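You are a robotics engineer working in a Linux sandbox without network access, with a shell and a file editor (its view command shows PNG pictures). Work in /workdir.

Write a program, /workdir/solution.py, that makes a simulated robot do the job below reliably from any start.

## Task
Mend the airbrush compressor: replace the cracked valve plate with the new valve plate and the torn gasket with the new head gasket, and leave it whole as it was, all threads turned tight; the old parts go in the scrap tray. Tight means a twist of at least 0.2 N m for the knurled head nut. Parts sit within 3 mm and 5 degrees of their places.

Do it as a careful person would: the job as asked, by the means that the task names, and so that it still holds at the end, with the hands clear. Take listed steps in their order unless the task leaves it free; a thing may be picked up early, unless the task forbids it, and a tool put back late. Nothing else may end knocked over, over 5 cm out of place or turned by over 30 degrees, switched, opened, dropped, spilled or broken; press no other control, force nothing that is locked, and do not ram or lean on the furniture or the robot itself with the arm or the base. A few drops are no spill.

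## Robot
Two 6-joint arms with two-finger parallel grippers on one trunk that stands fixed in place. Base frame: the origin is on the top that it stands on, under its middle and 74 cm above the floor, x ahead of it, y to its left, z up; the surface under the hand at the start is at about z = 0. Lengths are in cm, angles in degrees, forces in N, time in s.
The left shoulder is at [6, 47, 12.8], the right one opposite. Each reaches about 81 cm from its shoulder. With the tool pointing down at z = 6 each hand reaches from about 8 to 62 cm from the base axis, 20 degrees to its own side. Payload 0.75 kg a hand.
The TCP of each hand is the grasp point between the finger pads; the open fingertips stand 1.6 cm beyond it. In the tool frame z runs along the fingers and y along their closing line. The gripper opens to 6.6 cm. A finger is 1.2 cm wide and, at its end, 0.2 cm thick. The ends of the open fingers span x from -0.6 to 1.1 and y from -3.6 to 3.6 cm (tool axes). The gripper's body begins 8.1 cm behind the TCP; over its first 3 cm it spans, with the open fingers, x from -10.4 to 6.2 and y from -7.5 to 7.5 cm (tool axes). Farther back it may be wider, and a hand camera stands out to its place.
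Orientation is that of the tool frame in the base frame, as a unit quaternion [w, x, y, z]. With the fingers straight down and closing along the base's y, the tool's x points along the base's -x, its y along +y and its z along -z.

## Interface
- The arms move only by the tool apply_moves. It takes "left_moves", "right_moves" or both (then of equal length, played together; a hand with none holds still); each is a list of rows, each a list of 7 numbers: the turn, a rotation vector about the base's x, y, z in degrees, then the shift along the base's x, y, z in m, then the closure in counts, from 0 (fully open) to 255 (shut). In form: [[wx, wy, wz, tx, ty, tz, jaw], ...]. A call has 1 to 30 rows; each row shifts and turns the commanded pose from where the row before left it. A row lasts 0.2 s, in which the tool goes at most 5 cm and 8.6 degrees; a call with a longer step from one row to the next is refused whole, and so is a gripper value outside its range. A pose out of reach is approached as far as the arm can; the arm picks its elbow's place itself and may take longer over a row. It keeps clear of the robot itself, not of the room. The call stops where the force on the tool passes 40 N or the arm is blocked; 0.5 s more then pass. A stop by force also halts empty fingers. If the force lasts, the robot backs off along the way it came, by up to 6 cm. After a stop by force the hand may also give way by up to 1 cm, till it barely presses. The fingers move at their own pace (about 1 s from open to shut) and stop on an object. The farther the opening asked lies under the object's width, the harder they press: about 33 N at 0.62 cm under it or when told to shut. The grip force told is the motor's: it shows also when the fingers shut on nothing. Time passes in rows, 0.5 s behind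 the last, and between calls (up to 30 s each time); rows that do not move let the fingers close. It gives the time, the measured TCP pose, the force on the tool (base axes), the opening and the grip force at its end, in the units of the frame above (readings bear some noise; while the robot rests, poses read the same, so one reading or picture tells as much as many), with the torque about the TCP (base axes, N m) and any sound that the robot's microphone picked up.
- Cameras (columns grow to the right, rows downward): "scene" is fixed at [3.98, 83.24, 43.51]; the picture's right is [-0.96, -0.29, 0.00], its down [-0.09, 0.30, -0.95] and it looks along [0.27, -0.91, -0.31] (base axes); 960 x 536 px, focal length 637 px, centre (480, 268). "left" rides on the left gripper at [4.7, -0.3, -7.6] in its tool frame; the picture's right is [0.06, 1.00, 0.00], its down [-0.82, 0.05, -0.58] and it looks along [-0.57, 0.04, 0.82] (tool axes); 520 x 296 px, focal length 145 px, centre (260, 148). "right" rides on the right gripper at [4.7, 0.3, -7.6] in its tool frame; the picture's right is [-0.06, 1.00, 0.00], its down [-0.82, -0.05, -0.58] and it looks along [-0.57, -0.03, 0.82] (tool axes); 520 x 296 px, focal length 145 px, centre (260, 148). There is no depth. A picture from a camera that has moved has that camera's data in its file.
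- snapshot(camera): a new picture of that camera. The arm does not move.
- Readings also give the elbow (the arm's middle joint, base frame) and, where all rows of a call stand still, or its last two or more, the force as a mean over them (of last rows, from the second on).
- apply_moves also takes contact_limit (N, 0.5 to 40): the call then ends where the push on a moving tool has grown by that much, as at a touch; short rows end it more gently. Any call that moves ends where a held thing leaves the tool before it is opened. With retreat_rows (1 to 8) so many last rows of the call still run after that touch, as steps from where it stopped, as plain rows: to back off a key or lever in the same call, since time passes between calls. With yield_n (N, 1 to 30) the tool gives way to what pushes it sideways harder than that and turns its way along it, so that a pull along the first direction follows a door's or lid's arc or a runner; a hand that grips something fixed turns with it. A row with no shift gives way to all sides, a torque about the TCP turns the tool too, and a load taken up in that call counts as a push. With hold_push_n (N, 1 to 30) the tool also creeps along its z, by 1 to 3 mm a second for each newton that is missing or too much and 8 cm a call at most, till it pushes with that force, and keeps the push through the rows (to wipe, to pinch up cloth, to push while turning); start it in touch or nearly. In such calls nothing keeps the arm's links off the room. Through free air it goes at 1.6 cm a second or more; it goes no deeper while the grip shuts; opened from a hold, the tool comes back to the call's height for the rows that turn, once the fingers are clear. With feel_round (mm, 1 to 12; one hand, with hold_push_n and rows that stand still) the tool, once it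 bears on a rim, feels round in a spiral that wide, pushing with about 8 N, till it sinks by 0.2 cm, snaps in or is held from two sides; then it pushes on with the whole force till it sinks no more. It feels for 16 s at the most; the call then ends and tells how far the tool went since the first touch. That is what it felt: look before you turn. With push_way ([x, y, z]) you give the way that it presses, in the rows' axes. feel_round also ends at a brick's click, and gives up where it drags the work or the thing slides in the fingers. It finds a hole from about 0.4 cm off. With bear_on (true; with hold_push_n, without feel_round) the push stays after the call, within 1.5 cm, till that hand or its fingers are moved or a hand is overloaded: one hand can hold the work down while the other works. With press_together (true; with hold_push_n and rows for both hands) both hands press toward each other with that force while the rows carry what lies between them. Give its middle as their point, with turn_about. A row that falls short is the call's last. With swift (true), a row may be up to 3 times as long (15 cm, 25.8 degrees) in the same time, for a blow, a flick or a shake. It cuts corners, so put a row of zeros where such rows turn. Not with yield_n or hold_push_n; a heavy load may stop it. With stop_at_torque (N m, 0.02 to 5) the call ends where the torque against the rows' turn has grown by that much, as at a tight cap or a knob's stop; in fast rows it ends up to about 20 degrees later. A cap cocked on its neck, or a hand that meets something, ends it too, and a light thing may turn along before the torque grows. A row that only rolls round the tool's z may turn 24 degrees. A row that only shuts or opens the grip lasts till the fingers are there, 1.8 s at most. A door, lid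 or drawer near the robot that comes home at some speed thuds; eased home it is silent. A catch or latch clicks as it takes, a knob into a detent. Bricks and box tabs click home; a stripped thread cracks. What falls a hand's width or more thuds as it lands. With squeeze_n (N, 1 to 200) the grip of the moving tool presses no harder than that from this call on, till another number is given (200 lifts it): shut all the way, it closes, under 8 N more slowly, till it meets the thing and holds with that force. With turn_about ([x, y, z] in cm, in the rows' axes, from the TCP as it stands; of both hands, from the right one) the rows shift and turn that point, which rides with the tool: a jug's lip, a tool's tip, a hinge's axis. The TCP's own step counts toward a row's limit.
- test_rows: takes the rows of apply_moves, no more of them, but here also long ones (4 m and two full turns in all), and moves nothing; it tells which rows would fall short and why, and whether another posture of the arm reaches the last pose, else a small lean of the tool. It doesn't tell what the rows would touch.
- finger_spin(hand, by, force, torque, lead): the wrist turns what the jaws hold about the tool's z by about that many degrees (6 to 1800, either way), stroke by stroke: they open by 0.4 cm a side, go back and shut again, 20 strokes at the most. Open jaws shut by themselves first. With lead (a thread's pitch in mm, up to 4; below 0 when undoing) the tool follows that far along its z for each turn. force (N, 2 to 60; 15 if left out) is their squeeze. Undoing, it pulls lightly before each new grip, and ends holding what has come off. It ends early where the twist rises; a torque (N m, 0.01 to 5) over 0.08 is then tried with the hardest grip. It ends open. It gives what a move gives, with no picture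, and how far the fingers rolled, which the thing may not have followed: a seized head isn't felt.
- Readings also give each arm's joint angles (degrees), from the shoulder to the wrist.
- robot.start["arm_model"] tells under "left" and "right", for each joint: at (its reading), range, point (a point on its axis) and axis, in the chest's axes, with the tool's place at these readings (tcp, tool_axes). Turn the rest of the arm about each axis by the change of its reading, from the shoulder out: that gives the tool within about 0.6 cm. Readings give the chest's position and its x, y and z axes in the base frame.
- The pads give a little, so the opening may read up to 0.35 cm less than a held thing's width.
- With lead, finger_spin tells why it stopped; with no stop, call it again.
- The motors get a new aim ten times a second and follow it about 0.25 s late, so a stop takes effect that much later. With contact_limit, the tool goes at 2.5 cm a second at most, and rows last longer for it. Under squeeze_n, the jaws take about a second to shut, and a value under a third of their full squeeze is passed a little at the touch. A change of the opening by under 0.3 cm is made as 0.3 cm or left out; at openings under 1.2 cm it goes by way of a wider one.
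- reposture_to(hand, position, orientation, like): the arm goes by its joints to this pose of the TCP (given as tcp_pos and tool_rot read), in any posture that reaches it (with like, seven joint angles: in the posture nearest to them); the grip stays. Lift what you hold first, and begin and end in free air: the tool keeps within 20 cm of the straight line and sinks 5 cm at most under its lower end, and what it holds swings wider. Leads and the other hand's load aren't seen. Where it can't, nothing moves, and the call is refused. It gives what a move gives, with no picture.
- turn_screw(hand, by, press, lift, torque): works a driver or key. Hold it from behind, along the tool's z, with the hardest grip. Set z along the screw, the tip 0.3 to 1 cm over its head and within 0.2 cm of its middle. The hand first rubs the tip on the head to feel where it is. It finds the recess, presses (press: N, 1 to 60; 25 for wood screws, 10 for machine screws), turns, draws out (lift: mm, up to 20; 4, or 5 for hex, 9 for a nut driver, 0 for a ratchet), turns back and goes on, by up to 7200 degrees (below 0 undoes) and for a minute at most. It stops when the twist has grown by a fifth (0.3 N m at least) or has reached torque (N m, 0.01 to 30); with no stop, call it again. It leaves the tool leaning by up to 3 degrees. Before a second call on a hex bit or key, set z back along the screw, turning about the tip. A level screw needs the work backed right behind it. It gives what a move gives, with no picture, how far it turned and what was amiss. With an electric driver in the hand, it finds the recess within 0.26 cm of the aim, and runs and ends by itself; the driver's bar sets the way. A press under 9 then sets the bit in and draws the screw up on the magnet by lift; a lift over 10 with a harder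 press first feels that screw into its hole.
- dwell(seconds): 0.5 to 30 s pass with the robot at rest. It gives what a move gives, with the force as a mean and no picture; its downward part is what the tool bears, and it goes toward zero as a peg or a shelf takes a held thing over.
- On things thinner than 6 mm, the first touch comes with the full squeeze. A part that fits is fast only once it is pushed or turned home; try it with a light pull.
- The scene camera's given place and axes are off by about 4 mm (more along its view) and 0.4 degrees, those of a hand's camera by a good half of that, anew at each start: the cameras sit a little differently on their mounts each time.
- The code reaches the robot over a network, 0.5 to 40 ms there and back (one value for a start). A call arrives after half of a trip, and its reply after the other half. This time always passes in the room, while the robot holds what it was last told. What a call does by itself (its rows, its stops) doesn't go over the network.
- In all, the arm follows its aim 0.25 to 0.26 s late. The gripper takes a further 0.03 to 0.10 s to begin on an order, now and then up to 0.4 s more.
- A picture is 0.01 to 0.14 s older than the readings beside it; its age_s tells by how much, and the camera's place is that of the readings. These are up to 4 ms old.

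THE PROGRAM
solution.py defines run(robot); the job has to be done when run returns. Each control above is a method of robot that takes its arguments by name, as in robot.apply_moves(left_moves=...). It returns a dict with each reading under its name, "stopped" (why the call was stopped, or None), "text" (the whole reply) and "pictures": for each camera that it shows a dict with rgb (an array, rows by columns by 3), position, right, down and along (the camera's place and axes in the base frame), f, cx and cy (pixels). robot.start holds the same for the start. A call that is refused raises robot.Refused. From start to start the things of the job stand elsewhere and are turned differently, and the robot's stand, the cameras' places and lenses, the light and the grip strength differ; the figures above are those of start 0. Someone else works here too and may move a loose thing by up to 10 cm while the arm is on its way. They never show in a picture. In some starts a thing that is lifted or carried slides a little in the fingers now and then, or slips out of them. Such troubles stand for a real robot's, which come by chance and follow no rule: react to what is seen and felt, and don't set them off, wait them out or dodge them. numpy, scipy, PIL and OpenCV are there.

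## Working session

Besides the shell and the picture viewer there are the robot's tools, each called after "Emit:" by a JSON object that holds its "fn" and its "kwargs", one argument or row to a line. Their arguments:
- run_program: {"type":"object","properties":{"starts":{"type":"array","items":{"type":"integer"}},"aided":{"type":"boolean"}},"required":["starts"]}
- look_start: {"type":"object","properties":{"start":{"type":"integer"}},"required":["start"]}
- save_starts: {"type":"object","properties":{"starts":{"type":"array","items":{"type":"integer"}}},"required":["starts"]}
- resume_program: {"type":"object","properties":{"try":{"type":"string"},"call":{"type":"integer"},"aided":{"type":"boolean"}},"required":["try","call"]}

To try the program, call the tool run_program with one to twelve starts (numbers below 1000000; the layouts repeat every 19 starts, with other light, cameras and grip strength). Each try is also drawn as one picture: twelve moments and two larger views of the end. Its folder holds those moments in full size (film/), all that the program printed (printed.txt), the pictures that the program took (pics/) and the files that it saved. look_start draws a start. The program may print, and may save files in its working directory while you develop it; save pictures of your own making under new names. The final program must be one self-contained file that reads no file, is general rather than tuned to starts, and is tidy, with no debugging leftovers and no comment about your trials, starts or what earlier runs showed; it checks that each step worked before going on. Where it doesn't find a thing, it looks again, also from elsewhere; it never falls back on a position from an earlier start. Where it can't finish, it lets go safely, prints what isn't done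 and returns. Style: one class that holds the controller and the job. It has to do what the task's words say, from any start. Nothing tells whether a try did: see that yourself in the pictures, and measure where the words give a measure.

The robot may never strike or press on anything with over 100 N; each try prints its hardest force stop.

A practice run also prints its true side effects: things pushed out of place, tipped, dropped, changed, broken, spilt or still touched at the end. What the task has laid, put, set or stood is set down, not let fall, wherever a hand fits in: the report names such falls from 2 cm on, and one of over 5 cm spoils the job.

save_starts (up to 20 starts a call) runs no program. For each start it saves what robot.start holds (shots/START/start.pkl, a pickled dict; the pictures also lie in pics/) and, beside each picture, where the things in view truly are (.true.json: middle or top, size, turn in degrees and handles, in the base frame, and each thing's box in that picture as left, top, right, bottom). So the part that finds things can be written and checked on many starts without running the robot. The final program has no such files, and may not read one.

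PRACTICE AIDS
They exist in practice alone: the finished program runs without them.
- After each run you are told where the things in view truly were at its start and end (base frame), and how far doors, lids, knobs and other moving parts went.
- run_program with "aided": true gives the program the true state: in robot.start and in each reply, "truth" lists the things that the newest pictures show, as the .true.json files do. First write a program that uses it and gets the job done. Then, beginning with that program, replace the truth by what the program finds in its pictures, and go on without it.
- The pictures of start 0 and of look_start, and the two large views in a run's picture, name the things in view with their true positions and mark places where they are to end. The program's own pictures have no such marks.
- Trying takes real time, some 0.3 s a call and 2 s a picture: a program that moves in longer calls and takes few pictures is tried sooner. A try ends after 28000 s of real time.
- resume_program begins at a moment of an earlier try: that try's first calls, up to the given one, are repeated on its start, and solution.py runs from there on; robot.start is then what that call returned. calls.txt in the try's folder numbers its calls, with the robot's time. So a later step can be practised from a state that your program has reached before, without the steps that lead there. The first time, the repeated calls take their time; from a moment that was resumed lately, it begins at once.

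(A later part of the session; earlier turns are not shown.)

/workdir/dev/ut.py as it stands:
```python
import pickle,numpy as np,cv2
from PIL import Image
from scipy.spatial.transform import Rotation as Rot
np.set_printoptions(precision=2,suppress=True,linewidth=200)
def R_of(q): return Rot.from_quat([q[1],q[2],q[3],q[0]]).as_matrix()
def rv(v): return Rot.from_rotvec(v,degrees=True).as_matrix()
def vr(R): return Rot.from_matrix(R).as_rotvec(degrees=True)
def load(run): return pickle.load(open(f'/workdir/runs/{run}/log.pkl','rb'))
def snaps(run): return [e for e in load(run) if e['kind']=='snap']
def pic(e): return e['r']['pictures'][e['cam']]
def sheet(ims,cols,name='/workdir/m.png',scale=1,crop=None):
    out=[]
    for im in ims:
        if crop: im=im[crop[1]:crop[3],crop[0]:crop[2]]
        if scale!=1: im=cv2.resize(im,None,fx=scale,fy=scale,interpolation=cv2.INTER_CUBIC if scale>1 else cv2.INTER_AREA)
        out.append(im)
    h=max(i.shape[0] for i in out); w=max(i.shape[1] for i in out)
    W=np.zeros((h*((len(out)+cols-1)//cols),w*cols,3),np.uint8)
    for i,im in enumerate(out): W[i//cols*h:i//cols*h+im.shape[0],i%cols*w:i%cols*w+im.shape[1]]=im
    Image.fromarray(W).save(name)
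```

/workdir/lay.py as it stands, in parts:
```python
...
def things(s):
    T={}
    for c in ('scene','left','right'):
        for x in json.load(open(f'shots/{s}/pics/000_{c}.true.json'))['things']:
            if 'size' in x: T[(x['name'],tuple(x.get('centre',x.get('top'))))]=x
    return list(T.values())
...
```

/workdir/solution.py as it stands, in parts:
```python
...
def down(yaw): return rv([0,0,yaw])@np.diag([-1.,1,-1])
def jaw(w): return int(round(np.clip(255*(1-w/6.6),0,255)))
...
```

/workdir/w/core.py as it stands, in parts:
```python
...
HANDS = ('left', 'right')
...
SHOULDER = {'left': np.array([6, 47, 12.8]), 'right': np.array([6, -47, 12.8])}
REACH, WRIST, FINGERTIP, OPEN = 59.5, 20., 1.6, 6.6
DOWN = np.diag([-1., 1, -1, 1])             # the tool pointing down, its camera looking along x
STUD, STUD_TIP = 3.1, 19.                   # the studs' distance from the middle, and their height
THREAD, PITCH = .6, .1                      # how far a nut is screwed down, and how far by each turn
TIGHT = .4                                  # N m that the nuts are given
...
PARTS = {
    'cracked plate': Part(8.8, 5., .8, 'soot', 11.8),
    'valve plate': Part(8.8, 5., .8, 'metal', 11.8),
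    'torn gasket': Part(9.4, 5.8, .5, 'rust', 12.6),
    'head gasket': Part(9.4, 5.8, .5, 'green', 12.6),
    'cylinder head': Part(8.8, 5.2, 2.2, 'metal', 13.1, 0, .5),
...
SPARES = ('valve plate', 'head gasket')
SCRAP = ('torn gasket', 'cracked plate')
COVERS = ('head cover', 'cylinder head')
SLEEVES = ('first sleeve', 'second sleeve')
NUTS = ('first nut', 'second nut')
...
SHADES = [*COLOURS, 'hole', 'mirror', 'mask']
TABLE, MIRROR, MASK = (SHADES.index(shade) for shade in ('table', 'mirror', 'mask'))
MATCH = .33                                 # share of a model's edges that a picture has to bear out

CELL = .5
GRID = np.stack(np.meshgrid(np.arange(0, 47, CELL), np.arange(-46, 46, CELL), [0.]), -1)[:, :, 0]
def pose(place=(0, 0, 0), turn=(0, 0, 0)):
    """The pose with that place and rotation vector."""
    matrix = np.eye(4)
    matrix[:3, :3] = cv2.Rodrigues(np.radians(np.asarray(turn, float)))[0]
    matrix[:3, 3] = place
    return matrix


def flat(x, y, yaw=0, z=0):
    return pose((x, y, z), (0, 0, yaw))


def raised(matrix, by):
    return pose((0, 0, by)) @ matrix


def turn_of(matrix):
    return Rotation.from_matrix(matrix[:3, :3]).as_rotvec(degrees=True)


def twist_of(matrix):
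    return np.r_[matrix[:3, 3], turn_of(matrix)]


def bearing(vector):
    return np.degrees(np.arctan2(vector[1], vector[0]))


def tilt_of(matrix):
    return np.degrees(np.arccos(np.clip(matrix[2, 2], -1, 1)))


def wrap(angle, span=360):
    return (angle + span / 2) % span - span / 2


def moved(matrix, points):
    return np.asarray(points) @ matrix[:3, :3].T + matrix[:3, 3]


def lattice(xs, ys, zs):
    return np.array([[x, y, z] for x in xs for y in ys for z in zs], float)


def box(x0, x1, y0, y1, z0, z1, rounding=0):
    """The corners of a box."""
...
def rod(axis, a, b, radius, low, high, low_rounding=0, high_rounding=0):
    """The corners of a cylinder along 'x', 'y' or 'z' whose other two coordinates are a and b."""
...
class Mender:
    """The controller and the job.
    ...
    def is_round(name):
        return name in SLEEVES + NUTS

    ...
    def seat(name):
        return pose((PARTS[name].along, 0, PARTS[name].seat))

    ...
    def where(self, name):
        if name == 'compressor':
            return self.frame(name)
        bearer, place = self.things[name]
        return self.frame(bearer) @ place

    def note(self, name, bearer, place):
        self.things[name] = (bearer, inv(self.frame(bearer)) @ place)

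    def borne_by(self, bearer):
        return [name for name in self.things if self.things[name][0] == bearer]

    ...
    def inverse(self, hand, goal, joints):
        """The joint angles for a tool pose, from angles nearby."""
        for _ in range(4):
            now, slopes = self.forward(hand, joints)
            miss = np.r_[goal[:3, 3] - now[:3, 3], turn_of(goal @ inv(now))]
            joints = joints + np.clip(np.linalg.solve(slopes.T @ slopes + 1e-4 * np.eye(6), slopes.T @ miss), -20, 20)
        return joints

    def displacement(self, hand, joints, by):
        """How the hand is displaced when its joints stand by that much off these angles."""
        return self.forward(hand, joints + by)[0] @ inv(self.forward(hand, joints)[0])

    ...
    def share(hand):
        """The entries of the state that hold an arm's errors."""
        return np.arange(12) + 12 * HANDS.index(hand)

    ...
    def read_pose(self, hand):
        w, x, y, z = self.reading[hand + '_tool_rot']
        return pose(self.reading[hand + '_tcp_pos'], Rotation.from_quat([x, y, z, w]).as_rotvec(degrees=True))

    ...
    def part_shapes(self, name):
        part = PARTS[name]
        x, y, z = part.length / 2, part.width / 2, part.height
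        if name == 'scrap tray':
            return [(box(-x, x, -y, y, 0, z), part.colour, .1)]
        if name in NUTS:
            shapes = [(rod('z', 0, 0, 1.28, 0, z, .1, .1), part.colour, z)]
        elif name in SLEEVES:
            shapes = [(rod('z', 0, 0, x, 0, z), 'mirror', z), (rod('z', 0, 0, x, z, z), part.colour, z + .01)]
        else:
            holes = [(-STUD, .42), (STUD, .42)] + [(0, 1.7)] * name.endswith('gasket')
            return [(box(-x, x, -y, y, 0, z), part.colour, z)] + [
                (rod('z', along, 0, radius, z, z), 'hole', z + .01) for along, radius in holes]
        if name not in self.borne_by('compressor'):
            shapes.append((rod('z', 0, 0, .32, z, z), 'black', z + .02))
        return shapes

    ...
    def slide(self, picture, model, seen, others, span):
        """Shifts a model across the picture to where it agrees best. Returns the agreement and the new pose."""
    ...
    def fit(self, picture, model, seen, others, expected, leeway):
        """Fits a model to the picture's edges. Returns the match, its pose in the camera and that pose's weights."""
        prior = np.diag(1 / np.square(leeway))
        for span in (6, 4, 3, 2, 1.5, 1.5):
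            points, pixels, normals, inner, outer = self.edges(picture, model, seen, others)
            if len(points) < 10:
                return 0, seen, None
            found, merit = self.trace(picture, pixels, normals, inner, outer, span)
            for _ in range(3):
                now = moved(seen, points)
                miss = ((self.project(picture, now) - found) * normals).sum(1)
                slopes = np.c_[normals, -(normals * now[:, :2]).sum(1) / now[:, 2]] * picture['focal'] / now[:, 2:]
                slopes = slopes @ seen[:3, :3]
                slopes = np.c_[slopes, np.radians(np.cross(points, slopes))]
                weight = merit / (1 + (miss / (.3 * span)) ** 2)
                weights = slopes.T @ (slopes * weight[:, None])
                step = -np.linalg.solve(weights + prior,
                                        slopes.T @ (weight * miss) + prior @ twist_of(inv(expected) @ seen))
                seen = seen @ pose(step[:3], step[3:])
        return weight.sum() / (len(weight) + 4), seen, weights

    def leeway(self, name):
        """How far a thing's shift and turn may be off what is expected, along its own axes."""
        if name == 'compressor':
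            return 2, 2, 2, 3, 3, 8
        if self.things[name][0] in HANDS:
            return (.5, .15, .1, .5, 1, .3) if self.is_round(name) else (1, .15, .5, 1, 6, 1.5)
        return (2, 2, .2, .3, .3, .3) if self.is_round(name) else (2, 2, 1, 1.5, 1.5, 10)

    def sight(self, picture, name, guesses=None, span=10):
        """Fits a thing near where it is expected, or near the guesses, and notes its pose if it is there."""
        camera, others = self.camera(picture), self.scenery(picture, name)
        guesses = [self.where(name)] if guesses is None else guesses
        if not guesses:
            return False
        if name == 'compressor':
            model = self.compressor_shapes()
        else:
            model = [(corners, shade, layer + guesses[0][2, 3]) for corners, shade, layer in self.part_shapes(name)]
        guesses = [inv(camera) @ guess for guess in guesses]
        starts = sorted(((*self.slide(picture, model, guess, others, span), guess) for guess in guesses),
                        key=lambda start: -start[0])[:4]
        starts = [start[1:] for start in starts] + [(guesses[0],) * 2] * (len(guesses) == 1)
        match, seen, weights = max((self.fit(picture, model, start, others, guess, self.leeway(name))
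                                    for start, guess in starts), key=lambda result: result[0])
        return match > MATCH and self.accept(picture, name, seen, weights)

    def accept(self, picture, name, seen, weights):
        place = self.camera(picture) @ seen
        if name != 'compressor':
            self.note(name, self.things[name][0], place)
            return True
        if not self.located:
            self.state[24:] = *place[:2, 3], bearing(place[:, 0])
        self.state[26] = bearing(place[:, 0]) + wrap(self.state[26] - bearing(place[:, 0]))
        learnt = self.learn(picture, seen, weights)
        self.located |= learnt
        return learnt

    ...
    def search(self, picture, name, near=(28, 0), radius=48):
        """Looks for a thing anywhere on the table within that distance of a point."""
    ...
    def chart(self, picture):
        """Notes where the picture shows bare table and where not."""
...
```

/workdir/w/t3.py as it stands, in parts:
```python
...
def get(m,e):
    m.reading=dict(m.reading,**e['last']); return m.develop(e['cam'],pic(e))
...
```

View /workdir/m.png

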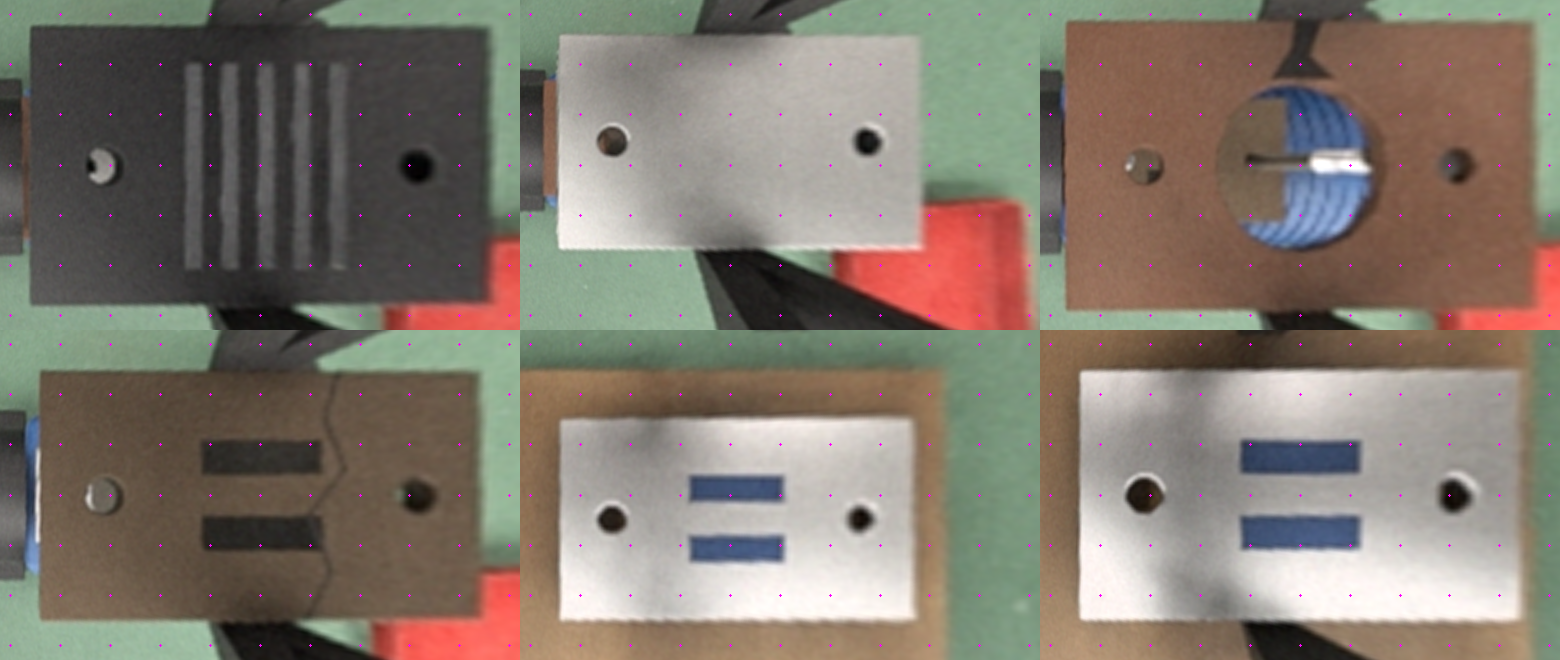

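```bash
cd /workdir/w && python3 - <<'E'
s=open('core.py').read()
s=s.replace('''            holes = [(-STUD, .42), (STUD, .42)] + [(0, 1.7)] * name.endswith('gasket')
            return [(box(-x, x, -y, y, 0, z), part.colour, z)] + [
                (rod('z', along, 0, radius, z, z), 'hole', z + .01) for along, radius in holes]
''','''            marks = [(rod('z', along, 0, .38, z, z), 'hole') for along in (-STUD, STUD)]
            if name.endswith('gasket'):
                marks.append((rod('z', 0, 0, 1.66, z, z), 'hole'))
            if name.endswith('plate'):
                marks += [(box(-1.2, 1.2, side - .33, side + .33, z, z), 'blue' if name in SPARES else 'dark')
                          for side in (-.77, .77)]
            return [(box(-x, x, -y, y, 0, z), part.colour, z)] + [(*mark, z + .01) for mark in marks]
''')
s=s.replace('''        for span in (6, 4, 3, 2, 1.5, 1.5):
''','''        for span in (np.clip(.7 * picture['focal'] / norm(seen[:3, 3]), 6, 10), 5, 3, 2, 1.5, 1.5):
''')
a=s.index('        guesses = [inv(camera) @ guess for guess in guesses]'); b=s.index('    def accept(')
s=s[:a]+'''        guesses = [inv(camera) @ guess for guess in guesses]
        best = self.fit(picture, model, guesses[0], others, guesses[0], self.leeway(name))
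        for scales in ((1,), (.88, 1.1)):
            if best[0] < SURE:
                starts = [(*self.slide(picture, model, pose(guess[:3, 3] * (scale - 1)) @ guess, others, span), guess)
                          for guess in guesses for scale in scales]
                for _, start, guess in sorted(starts, key=lambda start: -start[0])[:3]:
                    best = max(best, self.fit(picture, model, start, others, guess, self.leeway(name)),
                               key=lambda result: result[0])
        return best[0] > MATCH and self.accept(picture, name, *best[1:])

'''+s[b:]
s=s.replace("MATCH = .33                                 # share of a model's edges that a picture has to bear out",
"MATCH, SURE = .36, .58                      # share of a model's edges borne out: at least, and beyond doubt")
s=s.replace('#MOTION\n','''    # ---------------------------------------------------------------- moving

    def play(self, hand, poses, stride=8.4, **options):
        """Leads the commanded pose through these poses. Returns why the arm stopped, if it did."""
        aim, rows, aims = self.aim[hand], [], []
        for goal in poses:
            shift, turn = goal[:3, 3] - aim[:3, 3], turn_of(goal @ inv(aim))
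            count = int(max(norm(shift) / 4.8, norm(turn) / stride)) + 1
            shift, turn = np.round(shift / count, 2), np.round(turn / count, 2)
            for _ in range(count):
                aim = pose(aim[:3, 3] + shift, turn) @ pose(-aim[:3, 3]) @ aim
                aims.append(aim)
                rows.append([*turn.tolist(), *(shift / 100).tolist(), self.jaw[hand]])
        stopped = None
        while rows and not stopped:
            self.reading = self.robot.apply_moves(**{hand + '_moves': rows[:30]}, **options)
            stopped = self.reading['stopped']
            self.aim[hand] = self.read_pose(hand) if stopped else aims[:30][-1]
            rows, aims = rows[30:], aims[30:]
            for name in self.borne_by(hand):
                if not self.grips(hand, name):
                    self.note(name, 'table', flat(*self.where(name)[:2, 3], bearing(self.where(name)[:, 0])))
                    raise LookupError(f'the {name} has slipped out of the fingers')
        return stopped

    def grips(self, hand, name):
        return abs(self.reading[hand + '_grip_width'] - PARTS[name].width + .1) < .45

    def set_opening(self, hand, width):
        self.jaw[hand] = int(round(255 * np.clip(1 - width / OPEN, 0, 1)))

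    def open_to(self, hand, width):
        self.set_opening(hand, width)
        self.play(hand, [self.aim[hand]])

    def shut(self, hand, name, squeeze=200):
        self.set_opening(hand, 0)
        self.play(hand, [self.aim[hand]], squeeze_n=squeeze)
        if not self.grips(hand, name):
            self.play(hand, [self.aim[hand]] * 3)
        if not self.grips(hand, name):
            raise LookupError(f'the fingers did not shut on the {name}')

    @staticmethod
    def arm_line(hand, tool):
        """From the shoulder to the wrist."""
        return tool[:3, 3] - WRIST * tool[:3, 2] - SHOULDER[hand]

    def reachable(self, hand, tool):
        """The tool leant outward about its TCP as far as the arm needs to reach it."""
        for _ in range(60):
            line = self.arm_line(hand, tool)
            if norm(line) <= REACH + .1:
                break
            tool = pose(tool[:3, 3], .5 * np.cross(line, [0, 0, 1]) / norm(line[:2])) @ pose(-tool[:3, 3]) @ tool
        return tool

    @staticmethod
    def stance(hand, tool):
        """A tool pose as x, y, z, its lean about x and y, and its yaw off the arm's bearing."""
        lean = np.cross([0, 0, -1], tool[:3, 2])
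        lean *= tilt_of(tool @ DOWN) / max(norm(lean), 1e-9)
        yaw = bearing((pose(turn=-lean) @ tool @ DOWN)[:, 0]) - bearing(tool[:3, 3] - SHOULDER[hand])
        return np.r_[tool[:3, 3], lean[:2], wrap(yaw)]

    @staticmethod
    def from_stance(hand, stance):
        yaw = stance[5] + bearing(np.subtract(stance[:3], SHOULDER[hand]))
        return pose(stance[:3], (*stance[3:5], 0)) @ flat(0, 0, yaw) @ DOWN

    def wrist_yaw(self, hand):
        """The last joint's angle, counter-clockwise from above."""
        return self.joints(hand)[5] * (1 if hand == 'left' else -1)

    def obstacles(self, without=()):
        """Upright blocks: the way into their frame, their lower and upper x and y, and their top."""
        blocks = [(np.eye(4), (-5.5, -5.5), (5.5, 5.5), 9), (np.eye(4), (-20, -4), (2.5, 4), 18)]    # the trunk
        if self.located:
            frame = inv(self.where('compressor'))
            blocks += [(frame, (-4.8, -3), (4.8, 3), STUD_TIP + .1), (frame, (-14.4, -5), (14.4, 5), 10.6),
                       (frame, (7, -9.2), (11.5, 0), 10.2)]
        for name in self.borne_by('table'):
            if name not in without:
                place, half = self.where(name), np.array(PARTS[name][:2]) / 2
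                blocks.append((inv(place), -half, half, place[2, 3] + PARTS[name].height))
        return blocks

    def hand_points(self, hand, tool, opening, carrying=True):
        """Points on the underside of the fingers, the hand, the forearm and what is held."""
        half = opening / 2
        points = [lattice((-.7, 1.2), (-half - out, half + out), (z,)) for out, z in ((.3, 1.6), (2, -1.2), (4, -4))]
        points.append(lattice(np.linspace(-10.4, 6.2, 5), np.linspace(-7.5, 7.5, 5), (-7.8,)))
        for name in self.borne_by(hand) * carrying:
            x, y = np.array(PARTS[name][:2]) / 2
            points.append(moved(self.things[name][1], lattice((-x, 0, x), (-y, y), (0,))))
        forearm = SHOULDER[hand] + np.linspace(.5, 1, 9)[:, None] * self.arm_line(hand, tool) - [0, 0, 4]
        return np.vstack([moved(tool, np.vstack(points)), forearm])

    @staticmethod
    def intrusion(points, blocks, margin):
        """How far the points have to rise to be over all blocks that they come that near."""
        depth = -np.inf
        for frame, low, high, top in blocks:
            within = moved(frame, points)[:, :2]
            within = ((within > np.subtract(low, margin)) & (within < np.add(high, margin))).all(1)
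            depth = max(depth, top - points[within, 2].min(initial=np.inf))
        return depth

    def travel(self, hand, goal):
        """Goes to a true tool pose: straight up, over all that is in the way, and straight down."""
        start, end = self.stance(hand, self.tool(hand)), self.stance(hand, goal)
        start[5] = self.wrist_yaw(hand) + wrap(start[5] - self.wrist_yaw(hand))
        way = end - start
        path = np.linspace(start, end, int(max(norm(way[:3]) / 2.8, norm(way[3:]) / 7)) + 2)
        blocks = self.obstacles() + [(np.eye(4), (-99, -99), (99, 99), 2.6)]
        needed = []
        for stance in path:
            points = self.hand_points(hand, self.from_stance(hand, stance), self.reading[hand + '_grip_width'])
            needed.append(stance[2] + max(0, self.intrusion(points, blocks, 2.5) + 1.7))
        path[:, 2] = (needed - 1.2 * norm(path[:, None, :2] - path[:, :2], axis=2)).max(1)
        rise, fall = (np.linspace(a, b, int(abs(a[2] - b[2]) / 2) + 2) for a, b in ((start, path[0]), (path[-1], end)))
        joints, aims = self.joints(hand), []
        for stance in (*rise[1:-1], *path[int(path[0, 2] < start[2] + .5):], *fall[1:]):
            tool = self.reachable(hand, self.from_stance(hand, stance))
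            joints = self.inverse(hand, tool, joints)
            sag = np.array([0, -.026 * norm(self.arm_line(hand, tool)[:2]), -.35, 0, 0, 0])
            aims.append(self.displacement(hand, joints, sag - self.state[self.share(hand)[:6]]) @ tool)
        stopped = self.play(hand, aims)
        if stopped or norm(self.tool(hand)[:3, 3] - goal[:3, 3]) > 3:
            raise LookupError(f'the {hand} arm did not arrive ({stopped})')

    def reposture(self, hand, goal):
        """Goes by the joints, in free air; afterwards the commanded pose is known exactly."""
        x, y, z, w = Rotation.from_matrix(goal[:3, :3]).as_quat().tolist()
        self.reading = self.robot.reposture_to(hand=hand, position=goal[:3, 3].tolist(), orientation=[w, x, y, z],
                                               like=[float(angle) for angle in self.reading[hand + '_joint angles']])
        self.aim[hand] = goal

    def nudge(self, hand, goal, rise, slack=0., lean=True):
        """One step: shifts the command up or down and toward the upright line through the goal.

        With slack the hand is guided by something, and sideways errors up to that size are let be.
        """
        now, aim = self.tool(hand), self.aim[hand]
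        goal = self.reachable(hand, raised(goal, now[2, 3] + rise - goal[2, 3]))
        miss, turn = np.r_[goal[:2, 3] - now[:2, 3], 0], turn_of(goal @ inv(now))
        if slack:
            shift = .4 * miss * max(0, 1 - slack / max(norm(miss), 1e-9))
        else:
            # The waist only turns once its command leads by its dead band.
            line = self.arm_line(hand, self.read_pose(hand))
            side = np.cross([0, 0, 1], line) / norm(line[:2])
            side *= np.sign(miss @ side)
            lead = (self.arm_line(hand, aim) - line) @ side
            shift = .7 * miss + side * max(0, .0042 * norm(line[:2]) - lead) * (miss @ side > .04)
        spin = (turn @ now[:3, 2]) * now[:3, 2]
        turn = .6 * spin * (norm(spin) > .3 + 10 * slack) + .7 * (turn - spin) * (norm(turn - spin) > (.5 if lean else 1.5))
        aim = pose(aim[:3, 3] + shift + [0, 0, rise], turn) @ pose(-aim[:3, 3]) @ aim
        return self.play(hand, [aim, aim])

    def lower(self, hand, goal, until, longest=1., slack=0., lean=True):
        """Comes down on a tool pose until it is that far above it, or bears on something. Returns the height."""
        lowest, idle = np.inf, 0
        while True:
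            height = self.tool(hand)[2, 3] - goal[2, 3]
            if height < lowest - .06:
                lowest, idle = height, 0
            if height < until + .07 or idle > (.5 if height < .3 else 1.2):
                return height
            step = np.clip(.45 * (height - max(until, 0)), .15, longest)
            if self.nudge(hand, goal, -step, slack, lean and height - max(until, 0) > .5):
                return height
            idle += step

    def lift(self, hand, by, slack=0.):
        """Rises straight up. False if something holds the hand down."""
        goal = self.tool(hand)
        highest, idle = -np.inf, 0
        while True:
            height = self.tool(hand)[2, 3] - goal[2, 3]
            if height > highest + .15:
                highest, idle = height, 0
            if height > by - .3:
                return True
            if idle > 2 or self.nudge(hand, goal, .7, slack, False):
                return False
            idle += .7

    def stand_aside(self, hand):
        rest = self.from_stance(hand, (30, .94 * SHOULDER[hand][1], 28, 0, 0, 0))
        if norm(self.tool(hand)[:3, 3] - rest[:3, 3]) > 5:
            self.travel(hand, rest)

    def take_turn(self, hand):
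        """Makes room for a hand."""
        self.stand_aside(HANDS[1 - HANDS.index(hand)])

    @staticmethod
    def nearest(place):
        """The hands, the nearer one first."""
        return sorted(HANDS, key=lambda hand: norm(place[:2, 3] - SHOULDER[hand][:2]))

    # ---------------------------------------------------------------- finding things

    @staticmethod
    def outlooks(hand):
        """Tool poses from which a hand's camera sees its half of the table."""
        side = np.sign(SHOULDER[hand][1])
        return [pose((x, y * side, 31), (0, lean, 0)) @ DOWN for x, y, lean in ((22, 26, 18), (25, 20, 0), (38, 20, 0))]

    def views(self, hand, place, height, yaws):
        """Pictures of a place from above it, or from as near as the hand gets."""
        line = place[:2, 3] - SHOULDER[hand][:2]
        span = np.sqrt((REACH - 1) ** 2 - (height + WRIST - SHOULDER[hand][2]) ** 2)
        spot = SHOULDER[hand][:2] + line * np.clip(norm(line) - 2, 18, span) / norm(line)
        self.take_turn(hand)
        for yaw in yaws:
            self.travel(hand, self.from_stance(hand, (*spot, height, 0, 0, yaw)))
            yield self.look(hand)

    def survey(self):
        """Finds the compressor, learns both arms' errors from it, and finds the spares, the tray and free room."""
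        pictures = []
        for hand in HANDS:
            self.reposture(hand, self.outlooks(hand)[0])
        for hand in HANDS:
            for outlook in self.outlooks(hand):
                self.travel(hand, outlook)
                pictures.append(self.look(hand))
        if not any(self.search(picture, 'compressor') for picture in sorted(pictures, key=self.blueness, reverse=True)):
            self.hunt('compressor')
        for hand in self.nearest(self.where('compressor'))[::-1]:
            sights = 0
            for picture in self.views(hand, self.where('compressor'), 25, (0, 50, 100, -50, -100)):
                sights += self.sight(picture, 'compressor', span=24) or self.search(picture, 'compressor')
            if sights < 2:
                raise RuntimeError(f'the {hand} camera does not make out the compressor')
        for picture in pictures:
            self.chart(picture)
        for name in (*SPARES, 'scrap tray'):
            if not any(self.search(picture, name) for picture in pictures):
                self.hunt(name)

    @staticmethod
    def blueness(picture):
        return picture['likeness'][..., SHADES.index('blue')].sum()

    def hunt(self, name):
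        """Looks for a thing from above its last place, then from all round."""
        known = self.located if name == 'compressor' else name in self.things
        last = self.where(name) if known else flat(30, 0)
        for hand in self.nearest(last):
            for height, radius in ((16, 16), (26, 48)) if name != 'compressor' else ((26, 48),):
                for picture in self.views(hand, last, height, (0, 90, -90)):
                    if self.search(picture, name, last[:2, 3], radius):
                        return
            for outlook in self.outlooks(hand):
                self.travel(hand, outlook)
                if self.search(self.look(hand), name):
                    return
        raise RuntimeError(f'the {name} is nowhere to be seen')

    def confirm(self, picture, name):
        """Makes sure that a thing is about where it was taken to be, and notes exactly where."""
        before = self.where(name)
        if not (self.sight(picture, name) or self.search(picture, name, before[:2, 3], 16)):
            self.hunt(name)
            raise LookupError(f'the {name} had to be looked for')
        change = twist_of(inv(before) @ self.where(name))
        if norm(change[:2]) > 2 or (abs(change[5]) > 12 and not self.is_round(name)):
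            raise LookupError(f'the {name} has moved')

    # ---------------------------------------------------------------- planning

    @staticmethod
    def hold(name, lean, yaw=0):
        """The tool's pose in a part's frame: across its middle, the fingertips near its underside."""
        part = PARTS[name]
        tips = part.spare + .6 * abs(np.sin(np.radians(lean)))
        depth = FINGERTIP - (part.height / 2 - tips) / np.cos(np.radians(lean))
        return flat(0, 0, yaw, part.height / 2) @ pose(turn=(0, -lean, 0)) @ DOWN @ pose((0, 0, -depth))

    @staticmethod
    def headroom(place):
        """From how far above a part's place the hand comes down on it."""
        return (STUD_TIP + 1.9 if place[2, 3] > 10 else max(5.5, place[2, 3] + 4)) - place[2, 3]

    @staticmethod
    def opening_for(name):
        return min(OPEN, PARTS[name].width + 1.6)

    def workable(self, hand, name, place, hold):
        """The place, for a round part turned to suit, if the hand can work there with that hold; else None."""
        places = [place]
        if self.is_round(name):
            outward = bearing(place[:3, 3] - SHOULDER[hand])
            places = [flat(*place[:2, 3], outward + off, place[2, 3]) for off in (0, 30, -30, 60, -60, 90, -90, 140, -140)]
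        blocks = self.obstacles((name, 'scrap tray') if self.in_tray(place) else (name,))
        for place in places:
            tool = place @ hold
            lines = [self.arm_line(hand, raised(tool, height)) for height in (0, self.headroom(place))]
            if norm(lines[1]) > REACH or norm(lines[0][:2]) < 15 or abs(self.stance(hand, tool)[5]) > 155:
                continue
            points = self.hand_points(hand, tool, self.opening_for(name), False)
            if place[2, 3] > 10 or self.intrusion(points, blocks, .5) < 0:
                return place
        return None

    def in_tray(self, place):
        return (abs((inv(self.where('scrap tray')) @ place)[:3, 3]) < [9, 7, 2.5]).all()

    def plan(self, hand, name, start, end, steepest):
        """A hold with which the hand can bring a part from start to end, with both places; or None."""
        if name in self.borne_by(hand):
            hold = inv(self.things[name][1])
            end = self.workable(hand, name, end, hold)
            return None if end is None else (hold, start, end)
        upper = start if start[2, 3] > end[2, 3] else end
        ahead = 180 * (abs(self.stance(hand, upper @ DOWN)[5]) > 90)
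        for lean in sorted(range(-steepest, steepest + 1, 4), key=lambda lean: abs(lean - .1)):
            for yaw in (0,) if self.is_round(name) else (ahead, 180 - ahead):
                hold = self.hold(name, lean, yaw)
                first = self.workable(hand, name, start, hold)
                last = None if first is None else self.workable(hand, name, end, hold)
                if last is not None:
                    return hold, first, last
        return None

    def spots(self, name, hands):
        """Free places on the table where these hands may lay a part down, the handiest first."""
        free = self.free.copy()
        for frame, low, high, _ in self.obstacles((name,)):
            within = moved(frame, GRID)[..., :2]
            free &= ((within < low) | (within > high)).any(-1)
        room = cv2.distanceTransform(np.pad(free, 1).astype('u1'), cv2.DIST_L2, 5)[1:-1:3, 1:-1:3] * CELL
        points, needed = GRID[::3, ::3, :2], 3.5 if self.is_round(name) else 5.5
        reach = np.max([norm(points - SHOULDER[hand][:2], axis=-1) for hand in hands], 0)
        cost = 4 * np.maximum(needed + 2 - room, 0) + 2 * np.maximum(reach - 44, 0)
        cost += .3 * norm(points - self.where('compressor')[:2, 3], axis=-1) + .3 * np.maximum(points[..., 0] - 25, 0)
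        usable = (room > needed) & (reach < 62)
        return points[usable][np.argsort(cost[usable])][:60]

    def destination(self, name, errand):
        if errand == 'fit':
            return self.where('compressor') @ raised(self.seat(name), THREAD * (name in NUTS))
        tray = self.where('scrap tray')
        tray = flat(*tray[:2, 3], bearing(tray[:, 0]), .4)
        taken = [(inv(tray) @ self.where(other))[0, 3] for other in SCRAP
                 if other != name and self.in_tray(self.where(other))]
        return tray @ flat(-3.4 * np.sign(taken[0]) if taken else 3.2, 0, 90)

    def route(self, name, errand):
        """The next leg of an errand ('park', 'fit' or 'scrap'): its hand, its plan and what it does."""
        start, bearer = self.where(name), self.things[name][0]
        hands = [bearer] if bearer in HANDS else self.nearest(start)
        yaw = bearing(start[:, 0])
        if errand == 'park':
            for hand in hands:
                for steepest in (16, 28):
                    for spot in self.spots(name, [hand]):
                        for turn in (0, 45, -45, 90)[:1 if self.is_round(name) else 4]:
                            plan = self.plan(hand, name, start, flat(*spot, yaw + turn), steepest)
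                            if plan:
                                return hand, plan, errand
            raise RuntimeError(f'there is no room to lay the {name} down')
        end = self.destination(name, errand)
        ends = [end] if errand == 'fit' else [end, end @ flat(0, 0, 180)]
        for steepest in (16, 28):
            for hand in sorted(hands, key=self.nearest(end).index):
                for end in ends:
                    plan = self.plan(hand, name, start, end, steepest)
                    if plan:
                        return hand, plan, errand
            giver, taker = hands[0], self.nearest(end)[0]
            for spot in self.spots(name, (giver, taker)):
                for turn in (-90, -60, -120, -30, -150, 0):
                    relay = flat(*spot, yaw + wrap(turn - yaw, 180))
                    plan = self.plan(giver, name, start, relay, steepest)
                    if plan and any(self.onward(taker, name, relay, end, steepest) for end in ends):
                        return giver, plan, 'park'
        raise RuntimeError(f'neither hand can bring the {name} to its place')

    def onward(self, hand, name, start, end, steepest):
        """Whether the hand could go on with a part once it lies at start."""
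        before, self.things[name] = self.things[name], ('table', start)
        plan = self.plan(hand, name, start, end, steepest)
        self.things[name] = before
        return plan is not None

    # ---------------------------------------------------------------- handling parts

    def carry(self, name, errand):
        """Does an errand with a part, in as many legs and attempts as it takes."""
        for _ in range(10):
            hand, (hold, start, end), leg = self.route(name, errand)
            try:
                self.take_turn(hand)
                if name not in self.borne_by(hand):
                    self.note(name, self.things[name][0], start)
                    self.pick(hand, name, hold)
                if leg == 'fit':
                    self.put_on_studs(hand, name, inv(self.where('compressor')) @ end)
                else:
                    self.set_down(hand, name, end, leg == 'scrap')
                if leg == errand:
                    return
            except LookupError as trouble:
                print(f'Once more: {trouble}.')
                self.back_off(hand)
        raise RuntimeError(f'the {name} could not be brought to its place')

    def back_off(self, hand):
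        if not self.borne_by(hand) and self.jaw[hand] == 255:
            self.open_to(hand, self.reading[hand + '_grip_width'] + 1)

    def pick(self, hand, name, hold):
        fitted = self.things[name][0] == 'compressor'
        landmark = 'compressor' if fitted else name
        self.set_opening(hand, self.opening_for(name))
        self.travel(hand, raised(self.where(name) @ hold, self.headroom(self.where(name))))
        self.confirm(self.look(hand), landmark)
        self.lower(hand, self.level(name) @ hold, PARTS[name].height + .9)
        self.confirm(self.look(hand), landmark)
        if self.lower(hand, self.level(name) @ hold, 0) > .35:
            raise LookupError(f'the fingers met something beside the {name}')
        self.shut(hand, name)
        grip = twist_of(inv(hold) @ inv(self.level(name)) @ self.tool(hand))
        seated = self.things[name]
        self.things[name] = (hand, inv(hold @ pose(grip[:3] * [1, 0, 1], grip[3:] * [0, 1, 0])))
        if not self.lift(hand, self.headroom(self.where(name)) if fitted else 1.5, .06 * fitted):
            self.lower(hand, self.frame(seated[0]) @ seated[1] @ hold, 0, slack=.1)
            self.things[name] = seated
            raise LookupError(f'the {name} does not come off')
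        self.sight(self.look(hand), name)

    def level(self, name):
        """A thing's pose, taken as level unless it plainly is not."""
        place = self.where(name)
        return place if tilt_of(place) > 4 else flat(*place[:2, 3], bearing(place[:, 0]), place[2, 3])

    def tool_for(self, name, place):
        """The tool pose that puts the held part at that place."""
        return place @ inv(self.things[name][1])

    def let_go(self, hand, name, bearer, room):
        self.note(name, bearer, self.level(name))
        self.open_to(hand, PARTS[name].width + room)
        self.lift(hand, PARTS[name].height + 1.5)

    def set_down(self, hand, name, place, in_tray):
        if in_tray:
            slot = inv(self.level('scrap tray')) @ place
            self.travel(hand, raised(self.tool_for(name, place), 12))
            self.confirm(self.look(hand), 'scrap tray')
            place = self.level('scrap tray') @ slot
            place[2, 3] = .4
        self.travel(hand, raised(self.tool_for(name, place), 3.5))
        self.sight(self.look(hand), name)
        if self.lower(hand, self.tool_for(name, place), -1) > (1.2 if in_tray else .6):
            self.free[norm(GRID - place[:3, 3], axis=-1) < 4] = False
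            raise LookupError(f'something is in the way of the {name}')
        self.let_go(hand, name, 'table', .7 if in_tray else 1.4)
        self.confirm(self.look(hand), name)
        if in_tray and not self.in_tray(self.where(name)):
            raise LookupError(f'the {name} is not in the tray')

    def put_on_studs(self, hand, name, seat):
        """Brings the held part over the studs, feels it onto them, lets it down and checks that it sits."""
        entry = STUD_TIP - seat[2, 3]

        def goal(aside=(0, 0)):
            return self.tool_for(name, self.where('compressor') @ seat @ flat(*aside))

        def watch():
            picture = self.look(hand)
            self.sight(picture, name)
            self.confirm(picture, 'compressor')

        self.travel(hand, raised(goal(), entry + 1.9))
        watch()
        for aside in ((0, 0), (0, 0), (.1, 0), (-.1, 0), (0, .1), (0, -.1), (.2, 0), (-.2, 0)):
            self.lower(hand, goal(aside), entry + 1, .3)
            watch()
            self.lower(hand, goal(aside), entry + .45, .15, lean=False)
            watch()
            for _ in range(6):
                if norm(goal(aside)[:2, 3] - self.tool(hand)[:2, 3]) < .05:
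                    break
                self.nudge(hand, goal(aside), -.03, lean=False)
            self.lower(hand, goal(aside), entry - .7, .15, lean=False)
            self.sight(self.look(hand), name)
            holes = [(0, 0, 0)] if self.is_round(name) else [(-STUD, 0, 0), (STUD, 0, 0)]
            if moved(self.where(name), holes)[:, 2].max() < STUD_TIP - .4:
                break
            self.lift(hand, 2.2)
            watch()
        else:
            raise LookupError(f'the {name} does not go onto the studs')
        if self.lower(hand, goal(aside), -1, .7, .08, False) > .5:
            raise LookupError(f'the {name} sticks on the studs')
        self.let_go(hand, name, 'compressor', 1.4)
        self.check_seat(self.look(hand), name, seat)

    def check_seat(self, picture, name, seat):
        self.confirm(picture, 'compressor')
        seen = self.sight(picture, name)
        off = twist_of(inv(seat) @ self.things[name][1])
        if not seen or norm(off[:2]) > .4 or abs(off[2]) > .35 or norm(off[3:5]) > 5:
            raise LookupError(f'the {name} does not sit in its place')
        self.things[name] = ('compressor', seat @ flat(*off[:2], off[5]))

    # ---------------------------------------------------------------- turning nuts

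    def reach_nut(self, name, way):
        """Sets the open fingers round a nut, wound back for a stroke. Returns the hand."""
        hand = self.nearest(self.where(name))[0]

        def goal(height=0):
            centre = moved(self.where('compressor'), (PARTS[name].along, 0, self.things[name][1][2, 3] + .65))
            tool = self.reachable(hand, self.from_stance(hand, (*centre + [0, 0, .6], 0, 0, -150 * way)))
            return raised(pose(centre - tool[:3, 3] - .6 * tool[:3, 2]) @ tool, height)

        self.take_turn(hand)
        self.set_opening(hand, 4.2)
        self.travel(hand, goal(3.8))
        self.confirm(self.look(hand), 'compressor')
        self.lower(hand, goal(), 1.9)
        self.confirm(self.look(hand), 'compressor')
        if self.lower(hand, goal(), 0) > .4:
            raise LookupError(f'the fingers met something beside the {name}')
        return hand

    def roll(self, hand, by, rise=0., stride=23., **options):
        """Rolls the tool counter-clockwise (seen from above) about its own axis."""
        aim, count = self.aim[hand], int(abs(by) / stride) + 1
        return self.play(hand, [aim @ flat(0, 0, -by * k / count, -rise * k / count) for k in range(1, count + 1)],
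                         23.9, **options)

    def stroke(self, hand, name, way, squeeze, **options):
        """Winds back, grips the nut and turns it by most of a turn. Returns why it stopped, if it did."""
        self.roll(hand, -165 * way - self.wrist_yaw(hand))
        self.shut(hand, name, squeeze)
        return self.roll(hand, 330 * way, way * PITCH * 330 / 360, **options)

    def unscrew(self, name):
        hand = self.reach_nut(name, 1)
        for _ in range(8):
            self.stroke(hand, name, 1, 25)
            self.open_to(hand, 3.6)
        self.things[name] = ('compressor', raised(self.seat(name), THREAD))
        self.lift(hand, 2.5)
        self.carry(name, 'park')

    def screw_on(self, name):
        self.carry(name, 'fit')
        hand = self.reach_nut(name, -1)
        for _ in range(12):
            before = self.aim[hand]
            stopped = self.stroke(hand, name, -1, 12, stop_at_torque=.15)
            print('stroke', stopped, self.wrist_yaw(hand), self.reading[hand + '_ft_torque'], self.tool(hand)[2, 3])
            if stopped:
                self.play(hand, [before @ flat(0, 0, turn_of(inv(before) @ self.aim[hand])[2])])
            self.open_to(hand, 3.6)
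            if stopped:
                break
        self.roll(hand, 60 - self.wrist_yaw(hand))
        self.shut(hand, name)
        for _ in range(30):
            self.roll(hand, -2)
            print('tight', self.wrist_yaw(hand), self.reading[hand + '_ft_torque'])
            if -self.reading[hand + '_ft_torque'][2] * -1 > TIGHT + .11:
                break
        self.open_to(hand, 3.6)
        self.things[name] = ('compressor', self.seat(name))
        self.lift(hand, 2.5)
        self.check_seat(self.look(hand), name, self.seat(name))

    # ---------------------------------------------------------------- the job

    def steps(self):
        """What is to be done, in order: its wording, its method and that one's arguments."""
        return ([('look round', self.survey)]
                + [(f'take the {name} off', self.unscrew, name) for name in NUTS]
                + [(f'take the {name} off', self.carry, name, 'park') for name in SLEEVES + COVERS]
                + [(f'scrap the {name}', self.carry, name, 'scrap') for name in SCRAP]
                + [(f'fit the {name}', self.carry, name, 'fit') for name in SPARES + COVERS[::-1] + SLEEVES]
                + [(f'screw the {name} tight', self.screw_on, name) for name in NUTS])

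    def mend(self):
        steps = self.steps()
        try:
            while steps:
                steps[0][1](*steps[0][2:])
                print(f'Done: {steps.pop(0)[0]}.')
        except (RuntimeError, LookupError, self.robot.Refused) as trouble:
            print(f'Giving up: {trouble}. Not done: {", ".join(step[0] for step in steps)}.')
        for hand in HANDS:
            self.stand_aside(hand)


def run(robot):
    Mender(robot).mend()
''')
open('core.py','w').write(s)
E
cat > tail.py <<'E'


# ======================= development harness =======================
import pickle as _pk, copy as _cp, traceback as _tb, base64 as _b64, time as _tm, zlib as _zl
np.set_printoptions(precision=2, suppress=True, linewidth=200)
class _Rob:
    def __init__(s, r, n):
        s.r = r; s.n = n; s.start = r.start; s.Refused = r.Refused; s.truth = r.start.get('truth'); s.log = []; s.known = {}
    def __getattr__(s, k):
        def call(**kw):
            r = getattr(s.r, k)(**kw); s.n += 1
            if 'truth' in r: s.truth = r['truth']
            s.log.append((s.n, k, kw, {a: b for a, b in r.items() if a != 'pictures'}))
            if k != 'snapshot' and (r.get('stopped') or 'heard' in r['text'] or 'short' in r['text']):
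                _say('REPLY', s.n, r.get('stopped'), [l for l in r['text'].split('\n') if 'heard' in l or 'short' in l])
            return r
        return call
_out = open('trace.txt', 'w')
def _say(*a): _out.write(' '.join(map(str, a)) + '\n'); _out.flush()
_print = print
def print(*a): _say('>>', *a); _print(*a) if str(a[0]).startswith(('Once', 'Giving')) else None
_TN = {'cracked plate': 'cracked valve plate', 'first sleeve': 'spacer sleeve', 'second sleeve': 'spacer sleeve', 'first nut': 'knurled head nut', 'second nut': 'knurled head nut'}
class Dev(Mender):
    def mem(s): return _cp.deepcopy({k: v for k, v in s.__dict__.items() if k not in ('robot', 'reading', 'shots', 'marks')} | {'reading': {a: b for a, b in s.reading.items() if a not in ('pictures', 'truth', 'text')}})
    def look(s, hand):
        m = s.mem(); p = super().look(hand); s.shots[s.robot.n] = dict(mem=m, truth=s.robot.truth, hand=hand); p['n'] = s.robot.n; p['truth'] = s.robot.truth
        return p
    def develop(s, hand, shot):
        s.shots[-s.robot.n] = {k: v for k, v in shot.items() if k != 'rgb'}; return super().develop(hand, shot)
    def fit(s, *a):
        r = super().fit(*a); s.ms.append(round(float(r[0]), 2)); return r
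    def err(s, name, truth):
        if not truth or (name != 'compressor' and name not in s.things): return ''
        P = s.where(name); C = s.where('compressor')
        if name == 'compressor':
            t = [t for t in truth if t['name'] == 'airbrush compressor']
            if t: s.ct = flat(*t[0]['centre'][:2], t[0]['yaw']) @ flat(0, 1.48)
            return 'off %s' % twist_of(inv(s.ct) @ C)[[0, 1, 5]] if t else ''
        c = moved(P, (0, 0, PARTS[name].height / 2)); t = [t for t in truth if t['name'] == _TN.get(name, name)]
        if not t: return 'no truth'
        t = min(t, key=lambda t: norm(np.array(t['centre']) - c))
        if getattr(s, 'ct', None) is not None: c = moved(s.ct @ inv(C), c)
        return 'ERR %s true %s yaw %s tilt %s' % (c - t['centre'], t['centre'], t['yaw'], t['tilt'])
    def sight(s, picture, name, guesses=None, span=10):
        s.ms = []; b = s.where(name); ok = super().sight(picture, name, guesses, span)
        _say('  sight', picture.get('n'), name, s.things[name][0] if name in s.things else '', bool(ok), max(s.ms, default=0), len(s.ms), 'chg', twist_of(inv(b) @ s.where(name)), s.err(name, picture.get('truth')) if ok else '')
        return ok
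    def lower(s, hand, goal, until, *a, **k):
        n = s.robot.n; h = super().lower(hand, goal, until, *a, **k); d = s.tool(hand)
        _say('  lower', s.robot.n, 'calls', s.robot.n - n, 'until %.2f got %.2f' % (until, h), 'miss', d[:2, 3] - goal[:2, 3], turn_of(d @ inv(goal)), 'F', s.reading[hand + '_wrist_force'])
        return h
    def lift(s, hand, by, *a):
        n = s.robot.n; b = s.tool(hand); ok = super().lift(hand, by, *a)
        _say('  lift', s.robot.n, 'calls', s.robot.n - n, ok, s.tool(hand)[:3, 3] - b[:3, 3], 'F', s.reading[hand + '_wrist_force'])
        return ok
    def travel(s, hand, goal):
        super().travel(hand, goal); d = s.tool(hand)
        _say('  travel', s.robot.n, hand, s.stance(hand, goal), 'miss', d[:3, 3] - goal[:3, 3], turn_of(d @ inv(goal)))
    def shut(s, hand, name, *a):
        try: super().shut(hand, name, *a)
        finally: _say('  shut', s.robot.n, name, s.reading[hand + '_grip_width'], s.reading[hand + '_finger_force'])
    def route(s, name, errand):
        t = _tm.process_time(); r = super().route(name, errand); hand, (hold, a, b), leg = r
        _say(' route', name, errand, hand, leg, 'lean %.0f' % tilt_of(hold @ DOWN), 'to', b[:3, 3], '%.0f' % bearing(b[:, 0]), 'cpu %.1f' % (_tm.process_time() - t)); return r
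    def steps(s):
        out = []
        for k, st in list(enumerate(super().steps()))[FIRST:LAST]:
            def go(*a, k=k, st=st):
                s.marks[k] = (s.robot.n, s.mem()); _say('STEP', k, st[0], 'call', s.robot.n, 'time', s.reading['time'])
                try: st[1](*a)
                finally: s.dump()
            out.append((st[0], go, *st[2:]))
        return out
    def dump(s): _pk.dump(dict(marks=s.marks, shots=s.shots, log=s.robot.log), open('log.pkl', 'wb'))
def run(robot):
    rob = _Rob(robot, CALL)
    if STATE:
        m = Dev.__new__(Dev); m.__dict__.update(_pk.loads(_zl.decompress(_b64.b64decode(STATE)))); m.robot = rob
    else: m = Dev(rob)
    m.shots = {}; m.marks = {}
    try: m.mend()
    except Exception: _say(_tb.format_exc()); _print(_tb.format_exc()[-700:])
    _say('END', rob.n, m.reading['time'], m.state); m.dump(); _print('END', rob.n, m.reading['time'], 'last step', max(m.marks))
E
cat > mk.py <<'E'
"""mk.py [run first [last]] | mk.py - 0 last | mk.py final"""
import sys,pickle,base64,zlib
a=sys.argv[1:]; src=open('/workdir/w/core.py').read()
if a[:1]!=['final']:
    first=int(a[1]) if len(a)>1 else 0; last=int(a[2]) if len(a)>2 else 99; call=0; state=''
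    if a and a[0]!='-':
        call,mem=pickle.load(open(f'/workdir/runs/{a[0]}/log.pkl','rb'))['marks'][first]; state=base64.b64encode(zlib.compress(pickle.dumps(mem))).decode(); print('resume',a[0],'call',call)
    src+=open('/workdir/w/tail.py').read()+f'\nFIRST,LAST,CALL,STATE={first},{last},{call},"{state}"\n'
open('/workdir/solution.py','w').write(src); compile(src,'s','exec')
E
python3 mk.py - 0 2; wc -l core.py; python3 t3.py | grep -v '^\['
```

```text
1179 core.py
head cover True [np.float64(0.63)] [ 0.08 -0.31  1.67 -0.22  0.35 -0.05]
cylinder head True [np.float64(0.67)] [ 0.1  -0.27  2.62 -0.74 -0.   -0.07]
torn gasket True [np.float64(0.56), np.float64(0.56), np.float64(0.56), np.float64(0.23)] [ 0.12 -0.29  1.64 -0.15  0.59  0.13]
cracked plate True [np.float64(0.69)] [ 0.16 -0.31  1.38 -0.41  0.16  0.01]
valve plate False [np.float64(0.18), np.float64(0.36), np.float64(0.36), np.float64(0.21)] [0.  0.  1.6 0.  0.  0. ]
valve plate True [np.float64(0.77)] [ 0.07  0.11  1.3  -0.44 -0.44 -0.65]
```

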